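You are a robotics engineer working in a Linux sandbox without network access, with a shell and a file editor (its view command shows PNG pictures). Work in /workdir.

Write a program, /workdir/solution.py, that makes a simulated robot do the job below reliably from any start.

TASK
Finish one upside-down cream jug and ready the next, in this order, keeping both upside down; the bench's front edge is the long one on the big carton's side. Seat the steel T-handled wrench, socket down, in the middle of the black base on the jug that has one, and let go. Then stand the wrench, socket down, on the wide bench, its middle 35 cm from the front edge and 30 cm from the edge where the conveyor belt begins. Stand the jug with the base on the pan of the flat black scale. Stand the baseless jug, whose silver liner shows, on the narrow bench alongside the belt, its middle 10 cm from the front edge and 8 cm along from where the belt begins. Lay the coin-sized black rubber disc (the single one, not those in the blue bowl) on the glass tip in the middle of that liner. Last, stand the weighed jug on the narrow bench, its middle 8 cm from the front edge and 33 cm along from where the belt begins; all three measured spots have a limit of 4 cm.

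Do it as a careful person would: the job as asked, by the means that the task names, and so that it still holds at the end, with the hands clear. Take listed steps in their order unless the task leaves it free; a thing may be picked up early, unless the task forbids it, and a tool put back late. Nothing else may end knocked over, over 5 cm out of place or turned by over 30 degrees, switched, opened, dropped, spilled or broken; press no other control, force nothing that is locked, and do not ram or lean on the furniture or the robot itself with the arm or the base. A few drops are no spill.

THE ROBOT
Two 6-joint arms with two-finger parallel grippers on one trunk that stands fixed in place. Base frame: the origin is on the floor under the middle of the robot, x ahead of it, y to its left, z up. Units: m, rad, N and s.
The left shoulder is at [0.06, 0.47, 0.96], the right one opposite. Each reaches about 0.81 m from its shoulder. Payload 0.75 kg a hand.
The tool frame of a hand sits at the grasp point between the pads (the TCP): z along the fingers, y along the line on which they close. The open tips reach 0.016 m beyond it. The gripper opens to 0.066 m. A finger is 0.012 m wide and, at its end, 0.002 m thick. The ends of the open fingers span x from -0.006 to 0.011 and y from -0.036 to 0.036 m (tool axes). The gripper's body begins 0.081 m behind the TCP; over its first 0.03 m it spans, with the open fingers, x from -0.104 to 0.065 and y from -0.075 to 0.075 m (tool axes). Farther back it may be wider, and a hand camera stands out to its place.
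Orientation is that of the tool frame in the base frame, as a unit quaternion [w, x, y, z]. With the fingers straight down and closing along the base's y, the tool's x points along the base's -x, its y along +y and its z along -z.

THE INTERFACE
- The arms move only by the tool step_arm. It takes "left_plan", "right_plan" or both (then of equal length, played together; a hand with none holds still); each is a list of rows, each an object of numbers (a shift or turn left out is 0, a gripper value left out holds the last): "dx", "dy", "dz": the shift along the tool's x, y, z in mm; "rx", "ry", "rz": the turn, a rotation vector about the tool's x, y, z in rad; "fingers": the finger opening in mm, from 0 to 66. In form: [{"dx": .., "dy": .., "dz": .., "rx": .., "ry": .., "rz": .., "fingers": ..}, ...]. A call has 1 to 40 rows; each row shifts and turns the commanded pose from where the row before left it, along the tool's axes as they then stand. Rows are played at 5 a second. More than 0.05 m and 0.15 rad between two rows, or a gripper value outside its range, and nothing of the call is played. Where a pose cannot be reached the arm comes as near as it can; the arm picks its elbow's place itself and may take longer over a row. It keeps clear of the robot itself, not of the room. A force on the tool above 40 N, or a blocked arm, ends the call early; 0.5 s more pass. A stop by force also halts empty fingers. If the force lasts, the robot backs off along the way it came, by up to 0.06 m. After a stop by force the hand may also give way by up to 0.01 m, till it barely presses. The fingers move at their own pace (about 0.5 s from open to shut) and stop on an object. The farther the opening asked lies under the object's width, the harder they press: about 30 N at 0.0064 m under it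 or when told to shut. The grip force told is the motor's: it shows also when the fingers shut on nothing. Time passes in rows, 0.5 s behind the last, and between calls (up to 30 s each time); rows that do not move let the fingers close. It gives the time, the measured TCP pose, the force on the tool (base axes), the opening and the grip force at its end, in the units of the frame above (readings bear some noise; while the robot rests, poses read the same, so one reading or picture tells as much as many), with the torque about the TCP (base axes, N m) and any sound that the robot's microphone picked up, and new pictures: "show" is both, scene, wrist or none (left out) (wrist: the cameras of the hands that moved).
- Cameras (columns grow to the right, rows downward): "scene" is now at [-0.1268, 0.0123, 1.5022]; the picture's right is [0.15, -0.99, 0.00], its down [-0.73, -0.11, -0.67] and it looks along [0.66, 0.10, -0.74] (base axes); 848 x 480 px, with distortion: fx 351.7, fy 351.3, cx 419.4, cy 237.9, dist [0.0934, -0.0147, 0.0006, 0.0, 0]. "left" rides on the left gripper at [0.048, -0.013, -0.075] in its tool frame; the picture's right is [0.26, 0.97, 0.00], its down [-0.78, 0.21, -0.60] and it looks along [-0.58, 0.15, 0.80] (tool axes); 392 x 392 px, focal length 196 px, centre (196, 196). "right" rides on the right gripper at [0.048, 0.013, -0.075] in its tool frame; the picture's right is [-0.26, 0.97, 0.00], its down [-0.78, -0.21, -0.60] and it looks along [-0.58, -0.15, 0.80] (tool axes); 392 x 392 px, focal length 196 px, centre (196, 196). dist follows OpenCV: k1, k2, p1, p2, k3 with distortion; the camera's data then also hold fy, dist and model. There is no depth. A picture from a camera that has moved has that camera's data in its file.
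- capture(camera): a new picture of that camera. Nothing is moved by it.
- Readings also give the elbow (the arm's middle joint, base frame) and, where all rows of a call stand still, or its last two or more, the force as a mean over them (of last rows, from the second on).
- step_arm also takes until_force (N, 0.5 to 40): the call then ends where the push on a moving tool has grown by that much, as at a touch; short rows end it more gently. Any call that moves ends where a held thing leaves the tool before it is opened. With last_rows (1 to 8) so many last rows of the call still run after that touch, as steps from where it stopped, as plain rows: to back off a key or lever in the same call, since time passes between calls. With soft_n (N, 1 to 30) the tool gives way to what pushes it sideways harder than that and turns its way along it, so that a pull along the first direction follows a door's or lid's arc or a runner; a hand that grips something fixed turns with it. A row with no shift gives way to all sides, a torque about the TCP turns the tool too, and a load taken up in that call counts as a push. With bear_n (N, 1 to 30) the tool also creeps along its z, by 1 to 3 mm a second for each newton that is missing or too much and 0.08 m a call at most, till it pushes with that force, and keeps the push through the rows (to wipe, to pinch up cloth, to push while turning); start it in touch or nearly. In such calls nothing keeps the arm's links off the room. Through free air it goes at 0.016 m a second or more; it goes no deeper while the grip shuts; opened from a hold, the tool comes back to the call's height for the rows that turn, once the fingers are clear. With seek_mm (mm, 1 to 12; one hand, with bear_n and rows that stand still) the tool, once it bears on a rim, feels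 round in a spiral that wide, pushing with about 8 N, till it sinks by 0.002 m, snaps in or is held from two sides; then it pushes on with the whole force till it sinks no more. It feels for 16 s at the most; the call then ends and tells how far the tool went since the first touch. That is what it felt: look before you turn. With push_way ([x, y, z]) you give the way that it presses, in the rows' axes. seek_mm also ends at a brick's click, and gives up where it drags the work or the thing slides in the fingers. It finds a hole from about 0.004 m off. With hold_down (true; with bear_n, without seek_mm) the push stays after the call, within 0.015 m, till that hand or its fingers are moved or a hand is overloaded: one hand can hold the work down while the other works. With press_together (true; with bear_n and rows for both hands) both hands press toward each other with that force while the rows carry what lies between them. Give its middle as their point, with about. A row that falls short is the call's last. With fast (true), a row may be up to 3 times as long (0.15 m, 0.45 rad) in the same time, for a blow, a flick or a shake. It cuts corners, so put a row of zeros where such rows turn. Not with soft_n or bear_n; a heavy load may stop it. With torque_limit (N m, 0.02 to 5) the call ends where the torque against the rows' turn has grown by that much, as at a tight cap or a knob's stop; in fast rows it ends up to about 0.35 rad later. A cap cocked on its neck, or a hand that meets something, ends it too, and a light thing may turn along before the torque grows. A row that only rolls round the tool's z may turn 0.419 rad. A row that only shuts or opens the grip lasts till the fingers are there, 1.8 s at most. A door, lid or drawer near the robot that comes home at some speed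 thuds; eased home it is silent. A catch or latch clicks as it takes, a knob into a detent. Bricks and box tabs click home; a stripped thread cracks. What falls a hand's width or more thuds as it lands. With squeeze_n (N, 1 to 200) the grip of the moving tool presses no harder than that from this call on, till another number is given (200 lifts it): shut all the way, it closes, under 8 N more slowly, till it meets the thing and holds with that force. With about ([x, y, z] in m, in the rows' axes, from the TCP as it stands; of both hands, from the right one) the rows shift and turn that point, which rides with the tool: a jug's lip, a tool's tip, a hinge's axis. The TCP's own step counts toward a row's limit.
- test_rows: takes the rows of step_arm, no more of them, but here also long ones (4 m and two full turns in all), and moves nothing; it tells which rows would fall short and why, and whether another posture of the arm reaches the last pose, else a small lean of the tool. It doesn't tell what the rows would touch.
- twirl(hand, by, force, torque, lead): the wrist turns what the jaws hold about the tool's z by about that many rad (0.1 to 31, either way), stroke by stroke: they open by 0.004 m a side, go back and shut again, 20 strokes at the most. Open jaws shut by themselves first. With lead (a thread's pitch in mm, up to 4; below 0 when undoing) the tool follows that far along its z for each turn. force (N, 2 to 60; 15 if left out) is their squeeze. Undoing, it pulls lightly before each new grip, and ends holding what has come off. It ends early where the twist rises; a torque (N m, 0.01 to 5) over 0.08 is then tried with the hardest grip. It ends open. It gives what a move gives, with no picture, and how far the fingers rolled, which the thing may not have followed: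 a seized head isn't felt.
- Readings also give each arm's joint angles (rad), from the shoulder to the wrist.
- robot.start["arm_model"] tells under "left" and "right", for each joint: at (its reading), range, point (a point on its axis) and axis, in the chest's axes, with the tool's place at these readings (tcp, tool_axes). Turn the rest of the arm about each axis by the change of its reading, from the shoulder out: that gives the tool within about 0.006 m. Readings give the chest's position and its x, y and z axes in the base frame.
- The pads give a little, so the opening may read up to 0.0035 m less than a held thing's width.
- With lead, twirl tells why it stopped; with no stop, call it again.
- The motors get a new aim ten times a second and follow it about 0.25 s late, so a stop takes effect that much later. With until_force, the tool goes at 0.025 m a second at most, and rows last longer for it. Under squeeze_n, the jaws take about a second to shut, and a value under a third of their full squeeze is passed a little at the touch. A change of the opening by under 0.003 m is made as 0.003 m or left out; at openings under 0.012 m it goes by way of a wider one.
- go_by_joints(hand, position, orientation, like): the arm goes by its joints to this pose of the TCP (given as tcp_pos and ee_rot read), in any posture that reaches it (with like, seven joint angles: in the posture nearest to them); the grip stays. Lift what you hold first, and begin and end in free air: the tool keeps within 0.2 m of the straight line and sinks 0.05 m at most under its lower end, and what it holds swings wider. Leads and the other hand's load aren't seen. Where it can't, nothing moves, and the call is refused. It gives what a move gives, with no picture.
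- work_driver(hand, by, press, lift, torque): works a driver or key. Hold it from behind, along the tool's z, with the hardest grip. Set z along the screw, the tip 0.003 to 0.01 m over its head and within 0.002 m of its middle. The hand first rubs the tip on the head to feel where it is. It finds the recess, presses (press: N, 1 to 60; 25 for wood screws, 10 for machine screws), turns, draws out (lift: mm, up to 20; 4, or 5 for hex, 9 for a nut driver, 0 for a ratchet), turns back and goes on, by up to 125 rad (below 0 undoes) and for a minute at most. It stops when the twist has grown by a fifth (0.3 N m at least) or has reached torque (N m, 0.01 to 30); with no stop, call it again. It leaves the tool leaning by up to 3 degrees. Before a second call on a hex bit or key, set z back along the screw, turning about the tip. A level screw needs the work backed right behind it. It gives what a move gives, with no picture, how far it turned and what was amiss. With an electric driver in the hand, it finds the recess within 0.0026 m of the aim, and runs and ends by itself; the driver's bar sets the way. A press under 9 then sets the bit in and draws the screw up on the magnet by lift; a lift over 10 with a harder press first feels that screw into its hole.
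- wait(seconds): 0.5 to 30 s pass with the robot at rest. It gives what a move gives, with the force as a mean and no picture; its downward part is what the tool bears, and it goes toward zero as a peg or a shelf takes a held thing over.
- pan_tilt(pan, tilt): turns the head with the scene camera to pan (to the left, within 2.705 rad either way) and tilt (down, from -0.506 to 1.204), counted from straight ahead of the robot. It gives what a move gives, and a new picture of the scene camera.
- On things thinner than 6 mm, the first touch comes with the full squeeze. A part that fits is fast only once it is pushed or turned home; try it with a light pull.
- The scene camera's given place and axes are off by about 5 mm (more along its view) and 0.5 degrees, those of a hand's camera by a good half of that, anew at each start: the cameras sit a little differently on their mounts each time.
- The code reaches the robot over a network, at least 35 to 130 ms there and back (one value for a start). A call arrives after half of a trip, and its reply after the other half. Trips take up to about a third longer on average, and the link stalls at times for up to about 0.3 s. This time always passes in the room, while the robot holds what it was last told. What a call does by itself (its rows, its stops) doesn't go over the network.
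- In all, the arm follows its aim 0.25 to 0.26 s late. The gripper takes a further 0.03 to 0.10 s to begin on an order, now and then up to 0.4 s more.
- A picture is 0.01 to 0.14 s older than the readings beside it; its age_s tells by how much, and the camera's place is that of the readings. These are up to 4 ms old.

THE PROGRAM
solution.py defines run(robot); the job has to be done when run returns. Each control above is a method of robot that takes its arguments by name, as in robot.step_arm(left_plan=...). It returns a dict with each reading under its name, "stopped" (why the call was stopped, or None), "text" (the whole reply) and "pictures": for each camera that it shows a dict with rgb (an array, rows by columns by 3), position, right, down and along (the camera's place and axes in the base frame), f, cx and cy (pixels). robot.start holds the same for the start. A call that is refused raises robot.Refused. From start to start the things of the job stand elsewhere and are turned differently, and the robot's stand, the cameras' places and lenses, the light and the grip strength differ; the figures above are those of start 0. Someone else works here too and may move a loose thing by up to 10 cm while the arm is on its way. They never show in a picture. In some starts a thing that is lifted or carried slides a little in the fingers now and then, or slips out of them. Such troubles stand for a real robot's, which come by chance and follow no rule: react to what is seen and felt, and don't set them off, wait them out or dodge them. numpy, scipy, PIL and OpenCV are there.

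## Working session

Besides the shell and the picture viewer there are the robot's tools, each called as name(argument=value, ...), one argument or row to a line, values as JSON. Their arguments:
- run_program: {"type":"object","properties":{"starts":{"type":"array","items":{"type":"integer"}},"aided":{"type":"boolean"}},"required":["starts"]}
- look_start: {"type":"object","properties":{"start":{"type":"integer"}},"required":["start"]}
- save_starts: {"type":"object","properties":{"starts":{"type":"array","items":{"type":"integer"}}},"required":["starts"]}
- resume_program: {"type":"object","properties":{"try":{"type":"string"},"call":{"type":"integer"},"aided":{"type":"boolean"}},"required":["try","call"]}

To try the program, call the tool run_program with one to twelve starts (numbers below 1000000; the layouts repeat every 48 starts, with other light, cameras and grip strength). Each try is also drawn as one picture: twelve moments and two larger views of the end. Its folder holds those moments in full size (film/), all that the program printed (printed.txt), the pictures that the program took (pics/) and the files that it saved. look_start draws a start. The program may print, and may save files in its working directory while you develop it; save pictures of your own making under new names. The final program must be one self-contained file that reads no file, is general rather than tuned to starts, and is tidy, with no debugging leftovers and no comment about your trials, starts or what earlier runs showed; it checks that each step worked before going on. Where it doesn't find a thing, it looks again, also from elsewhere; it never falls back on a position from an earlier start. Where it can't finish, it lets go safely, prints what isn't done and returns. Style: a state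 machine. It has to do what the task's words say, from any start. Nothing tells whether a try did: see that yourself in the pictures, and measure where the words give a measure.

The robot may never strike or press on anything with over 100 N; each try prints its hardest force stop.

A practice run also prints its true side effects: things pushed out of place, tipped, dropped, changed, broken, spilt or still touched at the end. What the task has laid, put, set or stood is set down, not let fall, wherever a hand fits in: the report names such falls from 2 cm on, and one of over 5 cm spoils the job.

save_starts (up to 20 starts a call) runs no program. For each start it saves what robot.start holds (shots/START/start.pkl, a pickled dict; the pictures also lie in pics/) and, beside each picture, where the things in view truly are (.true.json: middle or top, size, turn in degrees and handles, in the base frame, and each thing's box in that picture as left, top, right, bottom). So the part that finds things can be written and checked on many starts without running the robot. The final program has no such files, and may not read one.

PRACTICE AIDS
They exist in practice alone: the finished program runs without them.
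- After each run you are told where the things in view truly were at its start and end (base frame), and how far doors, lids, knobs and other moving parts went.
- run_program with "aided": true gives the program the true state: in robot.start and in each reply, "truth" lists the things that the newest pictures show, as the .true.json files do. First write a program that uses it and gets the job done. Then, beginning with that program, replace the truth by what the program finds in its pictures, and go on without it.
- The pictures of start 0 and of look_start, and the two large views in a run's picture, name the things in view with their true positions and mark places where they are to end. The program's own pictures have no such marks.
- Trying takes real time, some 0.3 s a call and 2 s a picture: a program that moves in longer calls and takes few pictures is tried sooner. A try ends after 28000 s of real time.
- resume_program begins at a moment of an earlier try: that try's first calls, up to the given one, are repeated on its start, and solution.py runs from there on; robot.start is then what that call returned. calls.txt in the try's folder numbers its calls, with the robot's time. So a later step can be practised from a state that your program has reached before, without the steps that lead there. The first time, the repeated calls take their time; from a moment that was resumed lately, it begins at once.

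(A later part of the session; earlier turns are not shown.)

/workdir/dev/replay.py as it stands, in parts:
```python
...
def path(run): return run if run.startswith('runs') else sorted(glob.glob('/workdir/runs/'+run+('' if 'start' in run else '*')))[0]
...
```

run_program(
  starts=[202,203,204,205,206,207,208,209,210,211],
  aided=false,
)

```text
start 202: the program ran to its end; ended at 417 s after 217 calls; force stops 0; side effects: none; picture: runs/065_start202/film.png
truly, at the start (base frame, m): socket wrench middle [0.338, -0.338, 0.756], turned -136.0 degrees; jug base middle [0.328, -0.172, 0.96], turned 78.0 degrees; end bench top [0.68, 0.75, 0.72], turned -90.0 degrees; based vacuum jug middle [0.333, -0.148, 0.841], turned 78.0 degrees; kitchen scale pan top [0.5, -0.232, 0.738], turned 0.0 degrees; baseless vacuum jug middle [0.449, 0.103, 0.841], turned -4.0 degrees; rubber tip guard middle [0.33, -0.26, 0.724], turned -90.0 degrees; glass tip of the liner top [0.424, 0.105, 0.943], turned -124.0 degrees; jug base middle [0.409, -0.5, 0.896], turned -52.0 degrees; jug base middle [0.41, -0.5, 0.878], turned 80.0 degrees; jug base middle [0.41, -0.5, 0.86], turned -171.0 degrees; jug base middle [0.409, -0.5, 0.842], turned 35.0 degrees; jug base middle [0.411, -0.5, 0.824], turned 156.0 degrees; jug lid middle [0.329, -0.169, 0.729], turned to 0.0 degrees (shut 0.0, open 70.0); jug base middle [0.41, -0.5, 0.806], turned 62.0 degrees; jug base middle [0.41, -0.5, 0.788], turned -36.0 degrees
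truly, at the end (base frame, m): socket wrench middle [0.599, 0.302, 0.756], turned -105.0 degrees; jug base middle [0.326, -0.347, 0.96], turned 62.0 degrees; end bench top [0.68, 0.75, 0.72], turned -90.0 degrees; based vacuum jug middle [0.338, -0.325, 0.841], turned 62.0 degrees; kitchen scale pan top [0.5, -0.232, 0.738], turned 0.0 degrees; baseless vacuum jug middle [0.362, -0.09, 0.841], turned -7.0 degrees; rubber tip guard middle [0.337, -0.087, 0.948], turned -78.0 degrees; glass tip of the liner top [0.337, -0.087, 0.943], turned -127.0 degrees; jug base middle [0.409, -0.5, 0.896], turned -52.0 degrees; jug base middle [0.41, -0.5, 0.878], turned 80.0 degrees; jug base middle [0.41, -0.5, 0.86], turned -171.0 degrees; jug base middle [0.409, -0.5, 0.842], turned 35.0 degrees; jug base middle [0.411, -0.5, 0.824], turned 156.0 degrees; jug base middle [0.41, -0.5, 0.806], turned 62.0 degrees; jug base middle [0.41, -0.5, 0.788], turned -36.0 degrees; jug base middle [0.326, -0.622, 0.77], turned 108.0 degrees
truly, parts that move: jug lid turns from 0 (shut) to 70 (open) degrees: 0 at the start, 0 to 0 on the way, 0 at the end; kitchen scale tare button slides from 0 (shut) to 2 (open) mm: -0 at the start, -0 to -0 on the way, -0 at the end; mains switch turns from 0 (shut) to 90 (open) degrees: 90 at the start, 90 to 90 on the way, 90 at the end; start button slides from 0 (shut) to 4 (open) mm: -0 at the start, -0 to -0 on the way, -0 at the end; stop button slides from 0 (shut) to 4 (open) mm: -0 at the start, -0 to -0 on the way, -0 at the end; jug lid turns from 0 (shut) to 70 (open) degrees: 0 at the start, 0 to 0 on the way, 0 at the end; jug lid turns from 0 (shut) to 70 (open) degrees: 0 at the start, 0 to 0 on the way, 0 at the end; jug lid turns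 from 0 (shut) to 70 (open) degrees: 0 at the start, 0 to 0 on the way, 0 at the end
The job is done.

start 203: the program ran to its end; ended at 428 s after 223 calls; force stops 0; side effects: none; picture: runs/065_start203/film.png
truly, at the start (base frame, m): socket wrench middle [0.388, -0.288, 0.756], turned -136.0 degrees; jug base middle [0.378, -0.122, 0.96], turned 78.0 degrees; based vacuum jug middle [0.383, -0.098, 0.841], turned 78.0 degrees; baseless vacuum jug middle [0.488, 0.122, 0.841], turned 4.0 degrees; rubber tip guard middle [0.38, -0.21, 0.724], turned -90.0 degrees; glass tip of the liner top [0.463, 0.12, 0.943], turned -116.0 degrees; jug base middle [0.459, -0.45, 0.896], turned -52.0 degrees; jug base middle [0.461, -0.45, 0.878], turned 80.0 degrees; jug base middle [0.46, -0.45, 0.86], turned -171.0 degrees; jug base middle [0.459, -0.45, 0.842], turned 35.0 degrees; jug lid middle [0.379, -0.119, 0.729], turned to 0.0 degrees (shut 0.0, open 70.0)
truly, at the end (base frame, m): socket wrench middle [0.64, 0.35, 0.756], turned -103.0 degrees; jug base middle [0.381, -0.292, 0.96], turned 68.0 degrees; end bench top [0.73, 0.8, 0.72], turned -90.0 degrees; based vacuum jug middle [0.39, -0.269, 0.841], turned 68.0 degrees; kitchen scale pan top [0.55, -0.182, 0.738], turned 0.0 degrees; baseless vacuum jug middle [0.421, -0.035, 0.841], turned 0.0 degrees; rubber tip guard middle [0.396, -0.035, 0.948], turned -80.0 degrees; glass tip of the liner top [0.396, -0.036, 0.943], turned -120.0 degrees; jug base middle [0.459, -0.45, 0.896], turned -52.0 degrees; jug base middle [0.461, -0.45, 0.878], turned 80.0 degrees; jug base middle [0.46, -0.45, 0.86], turned -171.0 degrees; jug base middle [0.459, -0.45, 0.842], turned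 35.0 degrees; jug base middle [0.461, -0.45, 0.824], turned 156.0 degrees; jug base middle [0.46, -0.45, 0.806], turned 62.0 degrees; jug base middle [0.376, -0.572, 0.77], turned 108.0 degrees; jug base middle [0.46, -0.45, 0.788], turned -36.0 degrees
truly, parts that move: jug lid turns from 0 (shut) to 70 (open) degrees: 0 at the start, 0 to 0 on the way, 0 at the end; kitchen scale tare button slides from 0 (shut) to 2 (open) mm: -0 at the start, -0 to -0 on the way, -0 at the end; start button slides from 0 (shut) to 4 (open) mm: -0 at the start, -0 to -0 on the way, -0 at the end; stop button slides from 0 (shut) to 4 (open) mm: -0 at the start, -0 to -0 on the way, -0 at the end; jug lid turns from 0 (shut) to 70 (open) degrees: 0 at the start, 0 to 0 on the way, 0 at the end; jug lid turns from 0 (shut) to 70 (open) degrees: 0 at the start, 0 to 0 on the way, 0 at the end; jug lid turns from 0 (shut) to 70 (open) degrees: 0 at the start, 0 to 0 on the way, 0 at the end; jug lid turns from 0 (shut) to 70 (open) degrees: 0 at the start, 0 to 0 on the way, 0 at the end
The job is done.

start 204: the program ran to its end; ended at 495 s after 264 calls; force stops 0; side effects: none; picture: runs/065_start204/film.png
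truly, at the start (base frame, m): socket wrench middle [0.438, -0.338, 0.756], turned -136.0 degrees; jug base middle [0.428, -0.172, 0.96], turned 78.0 degrees; based vacuum jug middle [0.433, -0.148, 0.841], turned 78.0 degrees; baseless vacuum jug middle [0.492, 0.097, 0.841], turned -4.0 degrees; rubber tip guard middle [0.43, -0.26, 0.724], turned -90.0 degrees; glass tip of the liner top [0.467, 0.099, 0.943], turned -124.0 degrees; jug lid middle [0.429, -0.169, 0.729], turned to 0.0 degrees (shut 0.0, open 70.0)
truly, at the end (base frame, m): socket wrench middle [0.691, 0.304, 0.756], turned -103.0 degrees; jug base middle [0.405, -0.334, 0.96], turned 26.0 degrees; end bench top [0.78, 0.75, 0.72], turned -90.0 degrees; based vacuum jug middle [0.427, -0.323, 0.841], turned 26.0 degrees; kitchen scale pan top [0.6, -0.232, 0.738], turned 0.0 degrees; baseless vacuum jug middle [0.463, -0.09, 0.841], turned -11.0 degrees; rubber tip guard middle [0.438, -0.085, 0.948], turned -90.0 degrees; glass tip of the liner top [0.438, -0.085, 0.943], turned -131.0 degrees; jug base middle [0.509, -0.5, 0.896], turned -52.0 degrees; jug base middle [0.511, -0.5, 0.878], turned 80.0 degrees; jug base middle [0.511, -0.5, 0.86], turned -171.0 degrees; jug base middle [0.51, -0.5, 0.842], turned 35.0 degrees; jug base middle [0.511, -0.5, 0.824], turned 156.0 degrees; jug base middle [0.51, -0.5, 0.806], turned 62.0 degrees; jug base middle [0.426, -0.621, 0.77], turned 108.0 degrees; jug base middle [0.51, -0.5, 0.788], turned -36.0 degrees
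truly, parts that move: jug lid turns from 0 (shut) to 70 (open) degrees: 0 at the start, 0 to 0 on the way, 0 at the end; kitchen scale tare button slides from 0 (shut) to 2 (open) mm: -0 at the start, -0 to -0 on the way, -0 at the end; jug lid turns from 0 (shut) to 70 (open) degrees: 0 at the start, 0 to 0 on the way, 0 at the end; jug lid turns from 0 (shut) to 70 (open) degrees: 0 at the start, 0 to 0 on the way, 0 at the end; mains switch turns from 0 (shut) to 90 (open) degrees: 90 at the start, 90 to 90 on the way, 90 at the end; start button slides from 0 (shut) to 4 (open) mm: -0 at the start, -0 to -0 on the way, -0 at the end; stop button slides from 0 (shut) to 4 (open) mm: -0 at the start, -0 to -0 on the way, -0 at the end; jug lid turns from 0 (shut) to 70 (open) degrees: 0 at the start, 0 to 0 on the way, 0 at the end
Trouble while standing the weighed jug on the narrow bench: the right arm was stopped: stopped in row 23 (right hand): the held thing left the tool; the commanded pose is now the measured one.
The job is done.

start 205: the program ran to its end; ended at 459 s after 239 calls; force stops 0; side effects: none; picture: runs/065_start205/film.png
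truly, at the start (base frame, m): socket wrench middle [0.338, -0.338, 0.756], turned -136.0 degrees; jug base middle [0.328, -0.172, 0.96], turned 78.0 degrees; end bench top [0.68, 0.75, 0.72], turned -90.0 degrees; based vacuum jug middle [0.333, -0.148, 0.841], turned 78.0 degrees; baseless vacuum jug middle [0.384, 0.075, 0.841], turned 178.0 degrees; rubber tip guard middle [0.33, -0.26, 0.724], turned -90.0 degrees; glass tip of the liner top [0.409, 0.074, 0.943], turned 58.0 degrees; jug base middle [0.409, -0.5, 0.896], turned -52.0 degrees; jug base middle [0.41, -0.5, 0.878], turned 80.0 degrees; jug lid middle [0.329, -0.169, 0.729], turned to 0.0 degrees (shut 0.0, open 70.0); jug base middle [0.41, -0.5, 0.86], turned -171.0 degrees; jug base middle [0.409, -0.5, 0.842], turned 35.0 degrees; jug base middle [0.35, 0.28, 0.734], turned -90.0 degrees; jug base middle [0.411, -0.5, 0.824], turned 156.0 degrees
truly, at the end (base frame, m): socket wrench middle [0.6, 0.286, 0.756], turned -91.0 degrees; jug base middle [0.325, -0.34, 0.96], turned 70.0 degrees; end bench top [0.68, 0.75, 0.72], turned -90.0 degrees; based vacuum jug middle [0.333, -0.317, 0.841], turned 70.0 degrees; kitchen scale pan top [0.5, -0.232, 0.738], turned 0.0 degrees; baseless vacuum jug middle [0.334, -0.1, 0.841], turned -146.0 degrees; rubber tip guard middle [0.354, -0.086, 0.948], turned -88.0 degrees; glass tip of the liner top [0.354, -0.086, 0.943], turned 94.0 degrees; jug base middle [0.409, -0.5, 0.896], turned -52.0 degrees; jug base middle [0.41, -0.5, 0.878], turned 80.0 degrees; jug base middle [0.41, -0.5, 0.86], turned -171.0 degrees; jug base middle [0.409, -0.5, 0.842], turned 35.0 degrees; jug base middle [0.411, -0.5, 0.824], turned 156.0 degrees; jug base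 middle [0.41, -0.5, 0.806], turned 62.0 degrees; jug base middle [0.41, -0.5, 0.788], turned -36.0 degrees; jug base middle [0.326, -0.622, 0.77], turned 108.0 degrees
truly, parts that move: jug lid turns from 0 (shut) to 70 (open) degrees: 0 at the start, 0 to 0 on the way, 0 at the end; kitchen scale tare button slides from 0 (shut) to 2 (open) mm: -0 at the start, -0 to -0 on the way, -0 at the end; jug lid turns from 0 (shut) to 70 (open) degrees: 0 at the start, 0 to 0 on the way, 0 at the end; jug lid turns from 0 (shut) to 70 (open) degrees: 0 at the start, 0 to 0 on the way, 0 at the end; mains switch turns from 0 (shut) to 90 (open) degrees: 90 at the start, 90 to 90 on the way, 90 at the end; start button slides from 0 (shut) to 4 (open) mm: -0 at the start, -0 to -0 on the way, -0 at the end; stop button slides from 0 (shut) to 4 (open) mm: -0 at the start, -0 to -0 on the way, -0 at the end; jug lid turns from 0 (shut) to 70 (open) degrees: 0 at the start, 0 to 0 on the way, 0 at the end
The job is done.

start 206: the program ran to its end; ended at 521 s after 291 calls; force stops 0; side effects: none; picture: runs/065_start206/film.png
truly, at the start (base frame, m): socket wrench middle [0.388, -0.288, 0.756], turned -136.0 degrees; jug base middle [0.378, -0.122, 0.96], turned 78.0 degrees; end bench top [0.73, 0.8, 0.72], turned -90.0 degrees; based vacuum jug middle [0.383, -0.098, 0.841], turned 78.0 degrees; baseless vacuum jug middle [0.443, 0.129, 0.841], turned -179.0 degrees; rubber tip guard middle [0.38, -0.21, 0.724], turned -90.0 degrees; glass tip of the liner top [0.468, 0.13, 0.943], turned 61.0 degrees; jug base middle [0.459, -0.45, 0.896], turned -52.0 degrees; jug base middle [0.461, -0.45, 0.878], turned 80.0 degrees; jug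 base middle [0.461, -0.45, 0.86], turned -171.0 degrees; jug lid middle [0.379, -0.119, 0.729], turned to 0.0 degrees (shut 0.0, open 70.0); jug base middle [0.46, -0.45, 0.842], turned 35.0 degrees; jug base middle [0.461, -0.45, 0.824], turned 156.0 degrees; jug lid middle [0.465, 0.13, 0.729], turned to 0.0 degrees (shut 0.0, open 70.0); jug base middle [0.46, -0.45, 0.806], turned 62.0 degrees
truly, at the end (base frame, m): socket wrench middle [0.643, 0.344, 0.756], turned -90.0 degrees; jug base middle [0.374, -0.291, 0.96], turned 81.0 degrees; end bench top [0.73, 0.8, 0.72], turned -90.0 degrees; based vacuum jug middle [0.378, -0.267, 0.841], turned 81.0 degrees; kitchen scale pan top [0.55, -0.182, 0.738], turned 0.0 degrees; baseless vacuum jug middle [0.393, -0.036, 0.841], turned 177.0 degrees; rubber tip guard middle [0.418, -0.038, 0.948], turned -113.0 degrees; glass tip of the liner top [0.418, -0.037, 0.943], turned 57.0 degrees; jug base middle [0.459, -0.45, 0.896], turned -52.0 degrees; jug base middle [0.461, -0.45, 0.878], turned 80.0 degrees; jug base middle [0.461, -0.45, 0.86], turned -171.0 degrees; jug base middle [0.46, -0.45, 0.842], turned 35.0 degrees; jug base middle [0.461, -0.45, 0.824], turned 156.0 degrees; jug base middle [0.376, -0.571, 0.77], turned 108.0 degrees; jug base middle [0.46, -0.45, 0.806], turned 62.0 degrees; jug base middle [0.46, -0.45, 0.788], turned -36.0 degrees
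truly, parts that move: jug lid turns from 0 (shut) to 70 (open) degrees: 0 at the start, 0 to 0 on the way, 0 at the end; jug lid turns from 0 (shut) to 70 (open) degrees: 0 at the start, 0 to 0 on the way, 0 at the end; jug lid turns from 0 (shut) to 70 (open) degrees: 0 at the start, 0 to 0 on the way, 0 at the end; kitchen scale tare button slides from 0 (shut) to 2 (open) mm: -0 at the start, -0 to -0 on the way, -0 at the end; mains switch turns from 0 (shut) to 90 (open) degrees: 90 at the start, 90 to 90 on the way, 90 at the end; start button slides from 0 (shut) to 4 (open) mm: -0 at the start, -0 to -0 on the way, -0 at the end; stop button slides from 0 (shut) to 4 (open) mm: -0 at the start, -0 to -0 on the way, -0 at the end; jug lid turns from 0 (shut) to 70 (open) degrees: 0 at the start, 0 to 0 on the way, 0 at the end
The job is done.

start 207: the program ran to its end; ended at 544 s after 287 calls; force stops 0; side effects: none; picture: runs/065_start207/film.png
truly, at the start (base frame, m): socket wrench middle [0.388, -0.238, 0.756], turned -136.0 degrees; jug base middle [0.378, -0.072, 0.96], turned 78.0 degrees; end bench top [0.73, 0.85, 0.72], turned -90.0 degrees; based vacuum jug middle [0.383, -0.048, 0.841], turned 78.0 degrees; baseless vacuum jug middle [0.479, 0.183, 0.841], turned -11.0 degrees; rubber tip guard middle [0.38, -0.16, 0.724], turned -90.0 degrees; glass tip of the liner top [0.455, 0.188, 0.943], turned -131.0 degrees; jug base middle [0.459, -0.4, 0.896], turned -52.0 degrees; jug lid middle [0.379, -0.069, 0.729], turned to 0.0 degrees (shut 0.0, open 70.0); jug base middle [0.461, -0.4, 0.878], turned 80.0 degrees; jug base middle [0.461, -0.4, 0.86], turned -171.0 degrees; jug base middle [0.46, -0.4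, 0.842], turned 35.0 degrees
truly, at the end (base frame, m): socket wrench middle [0.645, 0.398, 0.756], turned -75.0 degrees; jug base middle [0.375, -0.244, 0.96], turned 76.0 degrees; end bench top [0.73, 0.85, 0.72], turned -90.0 degrees; based vacuum jug middle [0.381, -0.219, 0.841], turned 76.0 degrees; kitchen scale pan top [0.55, -0.132, 0.738], turned 0.0 degrees; baseless vacuum jug middle [0.415, 0.019, 0.841], turned -7.0 degrees; rubber tip guard middle [0.39, 0.022, 0.948], turned -105.0 degrees; glass tip of the liner top [0.39, 0.022, 0.943], turned -127.0 degrees; jug base middle [0.459, -0.4, 0.896], turned -52.0 degrees; jug base middle [0.461, -0.4, 0.878], turned 80.0 degrees; jug base middle [0.461, -0.4, 0.86], turned -171.0 degrees; jug base middle [0.46, -0.4, 0.842], turned 35.0 degrees; jug base middle [0.376, -0.521, 0.77], turned 108.0 degrees; jug base middle [0.461, -0.4, 0.824], turned 156.0 degrees; jug base middle [0.384, -0.82, 0.914], turned 148.0 degrees; jug base middle [0.384, -0.82, 0.896], turned 165.0 degrees
truly, parts that move: jug lid turns from 0 (shut) to 70 (open) degrees: 0 at the start, 0 to 0 on the way, 0 at the end; kitchen scale tare button slides from 0 (shut) to 2 (open) mm: -0 at the start, -0 to -0 on the way, -0 at the end; jug lid turns from 0 (shut) to 70 (open) degrees: 0 at the start, 0 to 0 on the way, 0 at the end; jug lid turns from 0 (shut) to 70 (open) degrees: 0 at the start, 0 to 0 on the way, 0 at the end; mains switch turns from 0 (shut) to 90 (open) degrees: 90 at the start, 90 to 90 on the way, 90 at the end
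Trouble while standing the jug with the base on the scale: the right arm was stopped: stopped in row 8 (right hand): the held thing left the tool; the commanded pose is now the measured one.
The job is done.

start 208: the program ran to its end; ended at 469 s after 255 calls; force stops 0; side effects: none; picture: runs/065_start208/film.png
truly, at the start (base frame, m): socket wrench middle [0.388, -0.288, 0.756], turned -136.0 degrees; jug base middle [0.378, -0.122, 0.96], turned 78.0 degrees; end bench top [0.73, 0.8, 0.72], turned -90.0 degrees; based vacuum jug middle [0.383, -0.098, 0.841], turned 78.0 degrees; baseless vacuum jug middle [0.522, 0.135, 0.841], turned -2.0 degrees; rubber tip guard middle [0.38, -0.21, 0.724], turned -90.0 degrees; glass tip of the liner top [0.497, 0.136, 0.943], turned -122.0 degrees; jug base middle [0.459, -0.45, 0.896], turned -52.0 degrees; jug base middle [0.461, -0.45, 0.878], turned 80.0 degrees; jug base middle [0.461, -0.45, 0.86], turned -171.0 degrees; jug lid middle [0.379, -0.119, 0.729], turned to 0.0 degrees (shut 0.0, open 70.0); jug base middle [0.46, -0.45, 0.842], turned 35.0 degrees; jug base middle [0.461, -0.45, 0.824], turned 156.0 degrees; jug base middle [0.46, -0.45, 0.806], turned 62.0 degrees
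truly, at the end (base frame, m): socket wrench middle [0.66, 0.351, 0.756], turned -88.0 degrees; jug base middle [0.375, -0.293, 0.96], turned 71.0 degrees; end bench top [0.73, 0.8, 0.72], turned -90.0 degrees; based vacuum jug middle [0.383, -0.269, 0.841], turned 71.0 degrees; kitchen scale pan top [0.55, -0.182, 0.738], turned 0.0 degrees; baseless vacuum jug middle [0.406, -0.042, 0.841], turned -11.0 degrees; rubber tip guard middle [0.382, -0.037, 0.948], turned -109.0 degrees; glass tip of the liner top [0.382, -0.037, 0.943], turned -131.0 degrees; jug base middle [0.459, -0.45, 0.896], turned -52.0 degrees; jug base middle [0.461, -0.45, 0.878], turned 80.0 degrees; jug base middle [0.461, -0.45, 0.86], turned -171.0 degrees; jug base middle [0.46, -0.45, 0.842], turned 35.0 degrees; jug base middle [0.461, -0.45, 0.824], turned 156.0 degrees; jug base middle [0.376, -0.571, 0.77], turned 108.0 degrees; jug base middle [0.46, -0.45, 0.806], turned 62.0 degrees; jug base middle [0.376, -0.572, 0.752], turned 62.0 degrees
truly, parts that move: jug lid turns from 0 (shut) to 70 (open) degrees: 0 at the start, 0 to 0 on the way, 0 at the end; kitchen scale tare button slides from 0 (shut) to 2 (open) mm: -0 at the start, -0 to -0 on the way, -0 at the end; mains switch turns from 0 (shut) to 90 (open) degrees: 90 at the start, 90 to 90 on the way, 90 at the end; start button slides from 0 (shut) to 4 (open) mm: -0 at the start, -0 to -0 on the way, -0 at the end; stop button slides from 0 (shut) to 4 (open) mm: -0 at the start, -0 to -0 on the way, -0 at the end
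Trouble while laying the disc on the glass tip: the disc is not where it was.
The job is done.

start 209: the program ran to its end; ended at 556 s after 307 calls; force stops 0; side effects: none; picture: runs/065_start209/film.png
truly, at the start (base frame, m): socket wrench middle [0.388, -0.288, 0.756], turned -136.0 degrees; jug base middle [0.378, -0.122, 0.96], turned 78.0 degrees; based vacuum jug middle [0.383, -0.098, 0.841], turned 78.0 degrees; baseless vacuum jug middle [0.513, 0.15, 0.841], turned 2.0 degrees; rubber tip guard middle [0.38, -0.21, 0.724], turned -90.0 degrees; glass tip of the liner top [0.488, 0.149, 0.943], turned -118.0 degrees; jug lid middle [0.379, -0.119, 0.729], turned to 0.0 degrees (shut 0.0, open 70.0); jug base middle [0.459, -0.45, 0.896], turned -52.0 degrees
truly, at the end (base frame, m): socket wrench middle [0.631, 0.357, 0.756], turned -127.0 degrees; jug base middle [0.379, -0.295, 0.96], turned 81.0 degrees; end bench top [0.73, 0.8, 0.72], turned -90.0 degrees; based vacuum jug middle [0.383, -0.271, 0.841], turned 81.0 degrees; kitchen scale pan top [0.55, -0.182, 0.738], turned 0.0 degrees; baseless vacuum jug middle [0.414, -0.026, 0.841], turned 6.0 degrees; rubber tip guard middle [0.39, -0.029, 0.948], turned -93.0 degrees; glass tip of the liner top [0.389, -0.029, 0.943], turned -114.0 degrees; jug base middle [0.459, -0.45, 0.896], turned -52.0 degrees; jug base middle [0.461, -0.45, 0.878], turned 80.0 degrees; jug base middle [0.46, -0.45, 0.86], turned -171.0 degrees; jug base middle [0.459, -0.45, 0.842], turned 35.0 degrees; jug base middle [0.461, -0.45, 0.824], turned 156.0 degrees; jug base middle [0.376, -0.572, 0.77], turned 108.0 degrees; jug base middle [0.46, -0.45, 0.806], turned 62.0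 degrees; jug base middle [0.46, -0.45, 0.788], turned -36.0 degrees
truly, parts that move: jug lid turns from 0 (shut) to 70 (open) degrees: 0 at the start, 0 to 0 on the way, 0 at the end; kitchen scale tare button slides from 0 (shut) to 2 (open) mm: -0 at the start, -0 to -0 on the way, -0 at the end; jug lid turns from 0 (shut) to 70 (open) degrees: 0 at the start, 0 to 0 on the way, 0 at the end; jug lid turns from 0 (shut) to 70 (open) degrees: 0 at the start, 0 to 0 on the way, 0 at the end
Trouble while standing the jug with the base on the scale: the right arm was stopped: stopped in row 7 (right hand): the held thing left the tool; the commanded pose is now the measured one.
Trouble while standing the weighed jug on the narrow bench: the right arm was stopped: stopped in row 6 (right hand): the held thing left the tool; the commanded pose is now the measured one.
The job is done.

start 210: the program ran to its end; ended at 474 s after 245 calls; force stops 0; side effects: none; picture: runs/065_start210/film.png
truly, at the start (base frame, m): socket wrench middle [0.338, -0.288, 0.756], turned -136.0 degrees; jug base middle [0.328, -0.122, 0.96], turned 78.0 degrees; based vacuum jug middle [0.333, -0.098, 0.841], turned 78.0 degrees; baseless vacuum jug middle [0.477, 0.141, 0.841], turned 10.0 degrees; rubber tip guard middle [0.33, -0.21, 0.724], turned -90.0 degrees; glass tip of the liner top [0.453, 0.137, 0.943], turned -110.0 degrees; jug lid middle [0.329, -0.119, 0.729], turned to 0.0 degrees (shut 0.0, open 70.0); jug base middle [0.409, -0.45, 0.896], turned -52.0 degrees; jug base middle [0.411, -0.45, 0.878], turned 80.0 degrees
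truly, at the end (base frame, m): socket wrench middle [0.612, 0.332, 0.756], turned -68.0 degrees; jug base middle [0.328, -0.297, 0.96], turned 71.0 degrees; end bench top [0.68, 0.8, 0.72], turned -90.0 degrees; based vacuum jug middle [0.336, -0.273, 0.841], turned 71.0 degrees; kitchen scale pan top [0.5, -0.182, 0.738], turned 0.0 degrees; baseless vacuum jug middle [0.372, -0.029, 0.841], turned 8.0 degrees; rubber tip guard middle [0.347, -0.033, 0.948], turned -94.0 degrees; glass tip of the liner top [0.347, -0.033, 0.943], turned -112.0 degrees; jug base middle [0.409, -0.45, 0.896], turned -52.0 degrees; jug base middle [0.411, -0.45, 0.878], turned 80.0 degrees; jug base middle [0.41, -0.45, 0.86], turned -171.0 degrees; jug base middle [0.409, -0.45, 0.842], turned 35.0 degrees; jug base middle [0.411, -0.45, 0.824], turned 156.0 degrees; jug base middle [0.41, -0.45, 0.806], turned 62.0 degrees; jug base middle [0.326, -0.572, 0.77], turned 108.0 degrees; jug base middle [0.41, -0.45, 0.788], turned -36.0 degrees
truly, parts that move: jug lid turns from 0 (shut) to 70 (open) degrees: 0 at the start, 0 to 0 on the way, 0 at the end; kitchen scale tare button slides from 0 (shut) to 2 (open) mm: -0 at the start, -0 to -0 on the way, -0 at the end; mains switch turns from 0 (shut) to 90 (open) degrees: 90 at the start, 90 to 90 on the way, 90 at the end; start button slides from 0 (shut) to 4 (open) mm: -0 at the start, -0 to -0 on the way, -0 at the end; stop button slides from 0 (shut) to 4 (open) mm: -0 at the start, -0 to -0 on the way, -0 at the end
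The job is done.

start 211: the program ran to its end; ended at 594 s after 298 calls; force stops 1, the hardest at 40 N; side effects: none; picture: runs/065_start211/film.png
truly, at the start (base frame, m): socket wrench middle [0.438, -0.288, 0.756], turned -136.0 degrees; jug base middle [0.428, -0.122, 0.96], turned 78.0 degrees; end bench top [0.78, 0.8, 0.72], turned -90.0 degrees; based vacuum jug middle [0.433, -0.098, 0.841], turned 78.0 degrees; baseless vacuum jug middle [0.525, 0.138, 0.841], turned -1.0 degrees; rubber tip guard middle [0.43, -0.21, 0.724], turned -90.0 degrees; glass tip of the liner top [0.5, 0.139, 0.943], turned -121.0 degrees; jug base middle [0.509, -0.45, 0.896], turned -52.0 degrees; jug lid middle [0.429, -0.119, 0.729], turned to 0.0 degrees (shut 0.0, open 70.0); jug base middle [0.511, -0.45, 0.878], turned 80.0 degrees; jug base middle [0.51, -0.45, 0.86], turned -171.0 degrees; jug base middle [0.509, -0.45, 0.842], turned 35.0 degrees
truly, at the end (base frame, m): socket wrench middle [0.691, 0.347, 0.756], turned -62.0 degrees; jug base middle [0.425, -0.287, 0.96], turned 70.0 degrees; end bench top [0.78, 0.8, 0.72], turned -90.0 degrees; based vacuum jug middle [0.433, -0.263, 0.841], turned 70.0 degrees; kitchen scale pan top [0.6, -0.182, 0.738], turned 0.0 degrees; baseless vacuum jug middle [0.467, -0.023, 0.841], turned -3.0 degrees; rubber tip guard middle [0.442, -0.022, 0.948], turned -112.0 degrees; glass tip of the liner top [0.442, -0.021, 0.943], turned -123.0 degrees; jug base middle [0.509, -0.45, 0.896], turned -52.0 degrees; jug base middle [0.511, -0.45, 0.878], turned 80.0 degrees; jug base middle [0.51, -0.45, 0.86], turned -171.0 degrees; jug base middle [0.509, -0.45, 0.842], turned 35.0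 degrees; jug base middle [0.511, -0.45, 0.824], turned 156.0 degrees; jug base middle [0.426, -0.572, 0.77], turned 108.0 degrees; jug base middle [0.51, -0.45, 0.806], turned 62.0 degrees; jug base middle [0.426, -0.572, 0.752], turned 62.0 degrees
truly, parts that move: jug lid turns from 0 (shut) to 70 (open) degrees: 0 at the start, 0 to 0 on the way, 0 at the end; kitchen scale tare button slides from 0 (shut) to 2 (open) mm: -0 at the start, -0 to -0 on the way, -0 at the end; mains switch turns from 0 (shut) to 90 (open) degrees: 90 at the start, 90 to 90 on the way, 90 at the end; start button slides from 0 (shut) to 4 (open) mm: -0 at the start, -0 to -0 on the way, -0 at the end; stop button slides from 0 (shut) to 4 (open) mm: -0 at the start, -0 to -0 on the way, -0 at the end; jug lid turns from 0 (shut) to 70 (open) degrees: 0 at the start, 0 to 0 on the way, 0 at the end; jug lid turns from 0 (shut) to 70 (open) degrees: 0 at the start, 0 to 0 on the way, 0 at the end; jug lid turns from 0 (shut) to 70 (open) degrees: 0 at the start, 0 to 0 on the way, 0 at the end
Trouble while standing the wrench on the wide bench: the based is not where it was.
Trouble while standing the wrench on the wide bench: the based is not where it was.
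Trouble while standing the wrench on the wide bench: the left arm was stopped: stopped in row 29 (left hand): the force on the tool passed its limit at 40 N (the readings are from after the stop); the commanded pose is now the measured one.
Trouble while standing the baseless jug on the narrow bench: the baseless is not where it was.
The job is done.
```

```bash
cd /workdir; cat dev/check.py; python3 dev/check.py <<'E'
202 .338 -.338 .599 .302 .362 -.09 .338 -.325 .337 -.087 .337 -.087
203 .388 -.288 .64 .35 .421 -.035 .39 -.269 .396 -.035 .396 -.036
204 .438 -.338 .691 .304 .463 -.09 .427 -.323 .438 -.085 .438 -.085
205 .338 -.338 .6 .286 .334 -.1 .333 -.317 .354 -.086 .354 -.086
206 .388 -.288 .643 .344 .393 -.036 .378 -.267 .418 -.038 .418 -.037
207 .388 -.238 .645 .398 .415 .019 .381 -.219 .39 .022 .39 .022
208 .388 -.288 .66 .351 .406 -.042 .383 -.269 .382 -.037 .382 -.037
209 .388 -.288 .631 .357 .414 -.026 .383 -.271 .39 -.029 .389 -.029
210 .338 -.288 .612 .332 .372 -.029 .336 -.273 .347 -.033 .347 -.033
211 .438 -.288 .691 .347 .467 -.023 .433 -.263 .442 -.022 .442 -.021
E
ls runs/065_start211 runs/065_start211/film; ls runs/065_start211/pics | wc -l; ls runs/065_start211/pics | grep png | tr '\n' ' '
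```

```text
import sys,re,math
# usage: paste of "start wrench_x wrench_y | end wrench | baseless | based | disc | tip"
for line in sys.stdin:
    v=[float(x) for x in line.split()]
    s,wx,wy=v[:3]; fx,by=wx-.088,wy+.338
    d=lambda x,y,u,w: 100*math.hypot(x-fx-u,y-by-w)
    print(int(s),'wrench %.1f baseless %.1f based %.1f cm; disc-tip %.1f mm'%(d(*v[3:5],.35,.30),d(*v[5:7],.10,-.08),d(*v[7:9],.08,-.33),1000*math.hypot(v[9]-v[11],v[10]-v[12])))
202 wrench 0.2 baseless 1.6 based 0.9 cm; disc-tip 0.0 mm
203 wrench 1.0 baseless 2.2 based 1.5 cm; disc-tip 1.0 mm
204 wrench 1.0 baseless 1.6 based 0.8 cm; disc-tip 0.0 mm
205 wrench 1.4 baseless 2.6 based 1.3 cm; disc-tip 0.0 mm
206 wrench 0.9 baseless 0.9 based 1.3 cm; disc-tip 1.0 mm
207 wrench 0.5 baseless 1.5 based 1.1 cm; disc-tip 0.0 mm
208 wrench 1.0 baseless 1.3 based 1.1 cm; disc-tip 0.0 mm
209 wrench 2.0 baseless 1.5 based 0.9 cm; disc-tip 1.0 mm
210 wrench 2.2 baseless 2.2 based 0.9 cm; disc-tip 0.0 mm
211 wrench 0.9 baseless 1.8 based 1.7 cm; disc-tip 1.0 mm
runs/065_start211:
calls.txt
film
film.png
pics
printed.txt
solution.py

runs/065_start211/film:
00_0s.png
01_34s.png
02_79s.png
03_113s.png
04_149s.png
05_196s.png
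06_291s.png
07_379s.png
08_448s.png
09_485s.png
10_568s.png
11_594s.png
148
000_left.png 000_right.png 000_scene.png 002_left.png 005_left.png 008_right.png 011_right.png 014_scene.png 017_right.png 019_right.png 028_right.png 032_right.png 035_right.png 037_right.png 051_right.png 061_right.png 064_scene.png 069_left.png 074_left.png 081_scene.png 083_right.png 086_scene.png 088_left.png 095_scene.png 097_right.png 100_scene.png 104_left.png 107_left.png 121_left.png 125_left.png 127_left.png 141_scene.png 153_scene.png 155_left.png 157_left.png 170_left.png 173_left.png 175_left.png 187_scene.png 188_scene.png 191_right.png 193_right.png 200_right.png 204_right.png 206_right.png 222_scene.png 223_scene.png 225_left.png 227_left.png 232_scene.png 234_left.png 236_left.png 243_left.png 248_left.png 250_left.png 266_scene.png 267_scene.png 269_right.png 271_right.png 273_right.png 278_right.png 281_right.png 284_right.png 286_right.png 289_right.png 301_right.png 303_scene.png 305_right.png 307_right.png 315_right.png 319_right.png 321_right.png 336_scene.png 337_scene.png 
```

View /workdir/runs/065_start211/film.png

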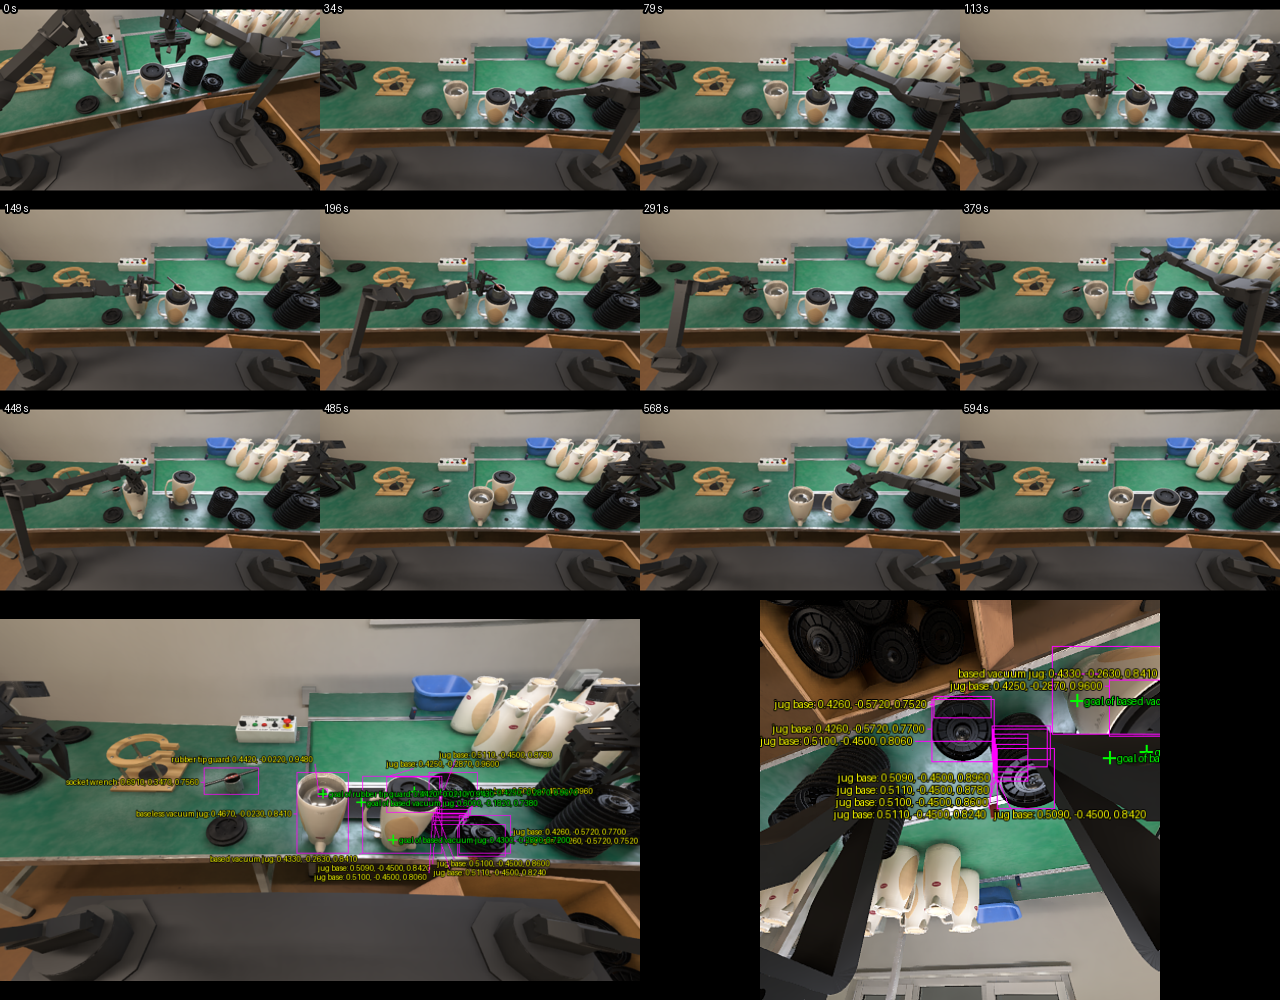

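```bash
cd /workdir; cat > /tmp/mid.py <<'E'
import glob,cv2,numpy as np,re,os
rows=[]
for s in range(202,212):
    d=f'/workdir/runs/065_start{s}/pics/'
    P=sorted(glob.glob(d+'*.png')); names=[os.path.basename(p) for p in P]
    scenes=[p for p in P if 'scene' in p and not os.path.basename(p).startswith('000')]
    # the last hand picture before the second head look is the check of the seated wrench
    firsts=[p for i,p in enumerate(P) if 'scene' in p and i>3 and 'scene' not in P[i-1]]
    tiles=[]
    i=P.index(firsts[1]); im=cv2.imread(P[i-1]); tiles.append(cv2.resize(im[20:330,40:350],(170,170)))
    pick=[firsts[1]]+firsts[2:]
    for p in pick[:9]:
        im=cv2.imread(p)[130:350,290:600]; t=cv2.resize(im,(170,170)); cv2.putText(t,f'{s} '+os.path.basename(p)[:3],(2,14),0,.45,(0,255,255),1); tiles.append(t)
    while len(tiles)<10: tiles.append(np.zeros((170,170,3),np.uint8))
    rows.append(np.hstack(tiles))
cv2.imwrite('/workdir/view/mid_a.png',np.vstack(rows[:5])); cv2.imwrite('/workdir/view/mid_b.png',np.vstack(rows[5:]))
d='/workdir/runs/065_start211/pics/'
T=[cv2.imread(d+n+'.png') for n in ('069_left','074_left','088_left','104_left','107_left','121_left','125_left','127_left')]
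cv2.imwrite('/workdir/view/s211.png',np.vstack([np.hstack(T[:4]),np.hstack(T[4:])]))
E
./py /tmp/mid.py; sed -n 95,150p runs/065_start211/calls.txt | tr '\n' ';'; cat runs/065_start211/printed.txt
```

```text
95 202.7 s step_arm;96 203.7 s step_arm;97 204.5 s step_arm;98 215.2 s step_arm;99 216.8 s step_arm;100 217.7 s step_arm;101 221.7 s step_arm;102 222.6 s step_arm;103 226.2 s step_arm;104 227.6 s step_arm;105 228.4 s step_arm;106 229.2 s step_arm;107 230.0 s step_arm;108 232.2 s step_arm;109 233.9 s step_arm;110 235.3 s step_arm;111 237.4 s step_arm;112 238.8 s go_by_joints;113 243.5 s step_arm;114 244.7 s pan_tilt;115 249.2 s step_arm;116 250.6 s go_by_joints;117 257.4 s step_arm;118 259.3 s step_arm;119 261.5 s step_arm;120 262.4 s go_by_joints;121 269.1 s step_arm;122 270.5 s go_by_joints;123 274.7 s step_arm;124 275.9 s pan_tilt;125 280.4 s step_arm;126 281.2 s step_arm;127 283.3 s step_arm;128 284.2 s step_arm;129 285.3 s step_arm;130 286.3 s step_arm;131 288.4 s step_arm;132 289.6 s step_arm;133 290.6 s step_arm;134 291.6 s step_arm;135 292.7 s step_arm;136 293.5 s step_arm;137 295.5 s step_arm;138 297.8 s step_arm;139 298.6 s step_arm;140 299.4 s step_arm;141 306.2 s step_arm;142 307.0 s step_arm;143 312.0 s step_arm;144 312.9 s step_arm;145 317.1 s step_arm;146 318.4 s step_arm;147 319.2 s step_arm;148 320.0 s step_arm;149 320.8 s step_arm;150 321.7 s step_arm;Trouble while standing the wrench on the wide bench: the based is not where it was.
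Trouble while standing the wrench on the wide bench: the based is not where it was.
Trouble while standing the wrench on the wide bench: the left arm was stopped: stopped in row 29 (left hand): the force on the tool passed its limit at 40 N (the readings are from after the stop); the commanded pose is now the measured one.
Trouble while standing the baseless jug on the narrow bench: the baseless is not where it was.
The job is done.
```

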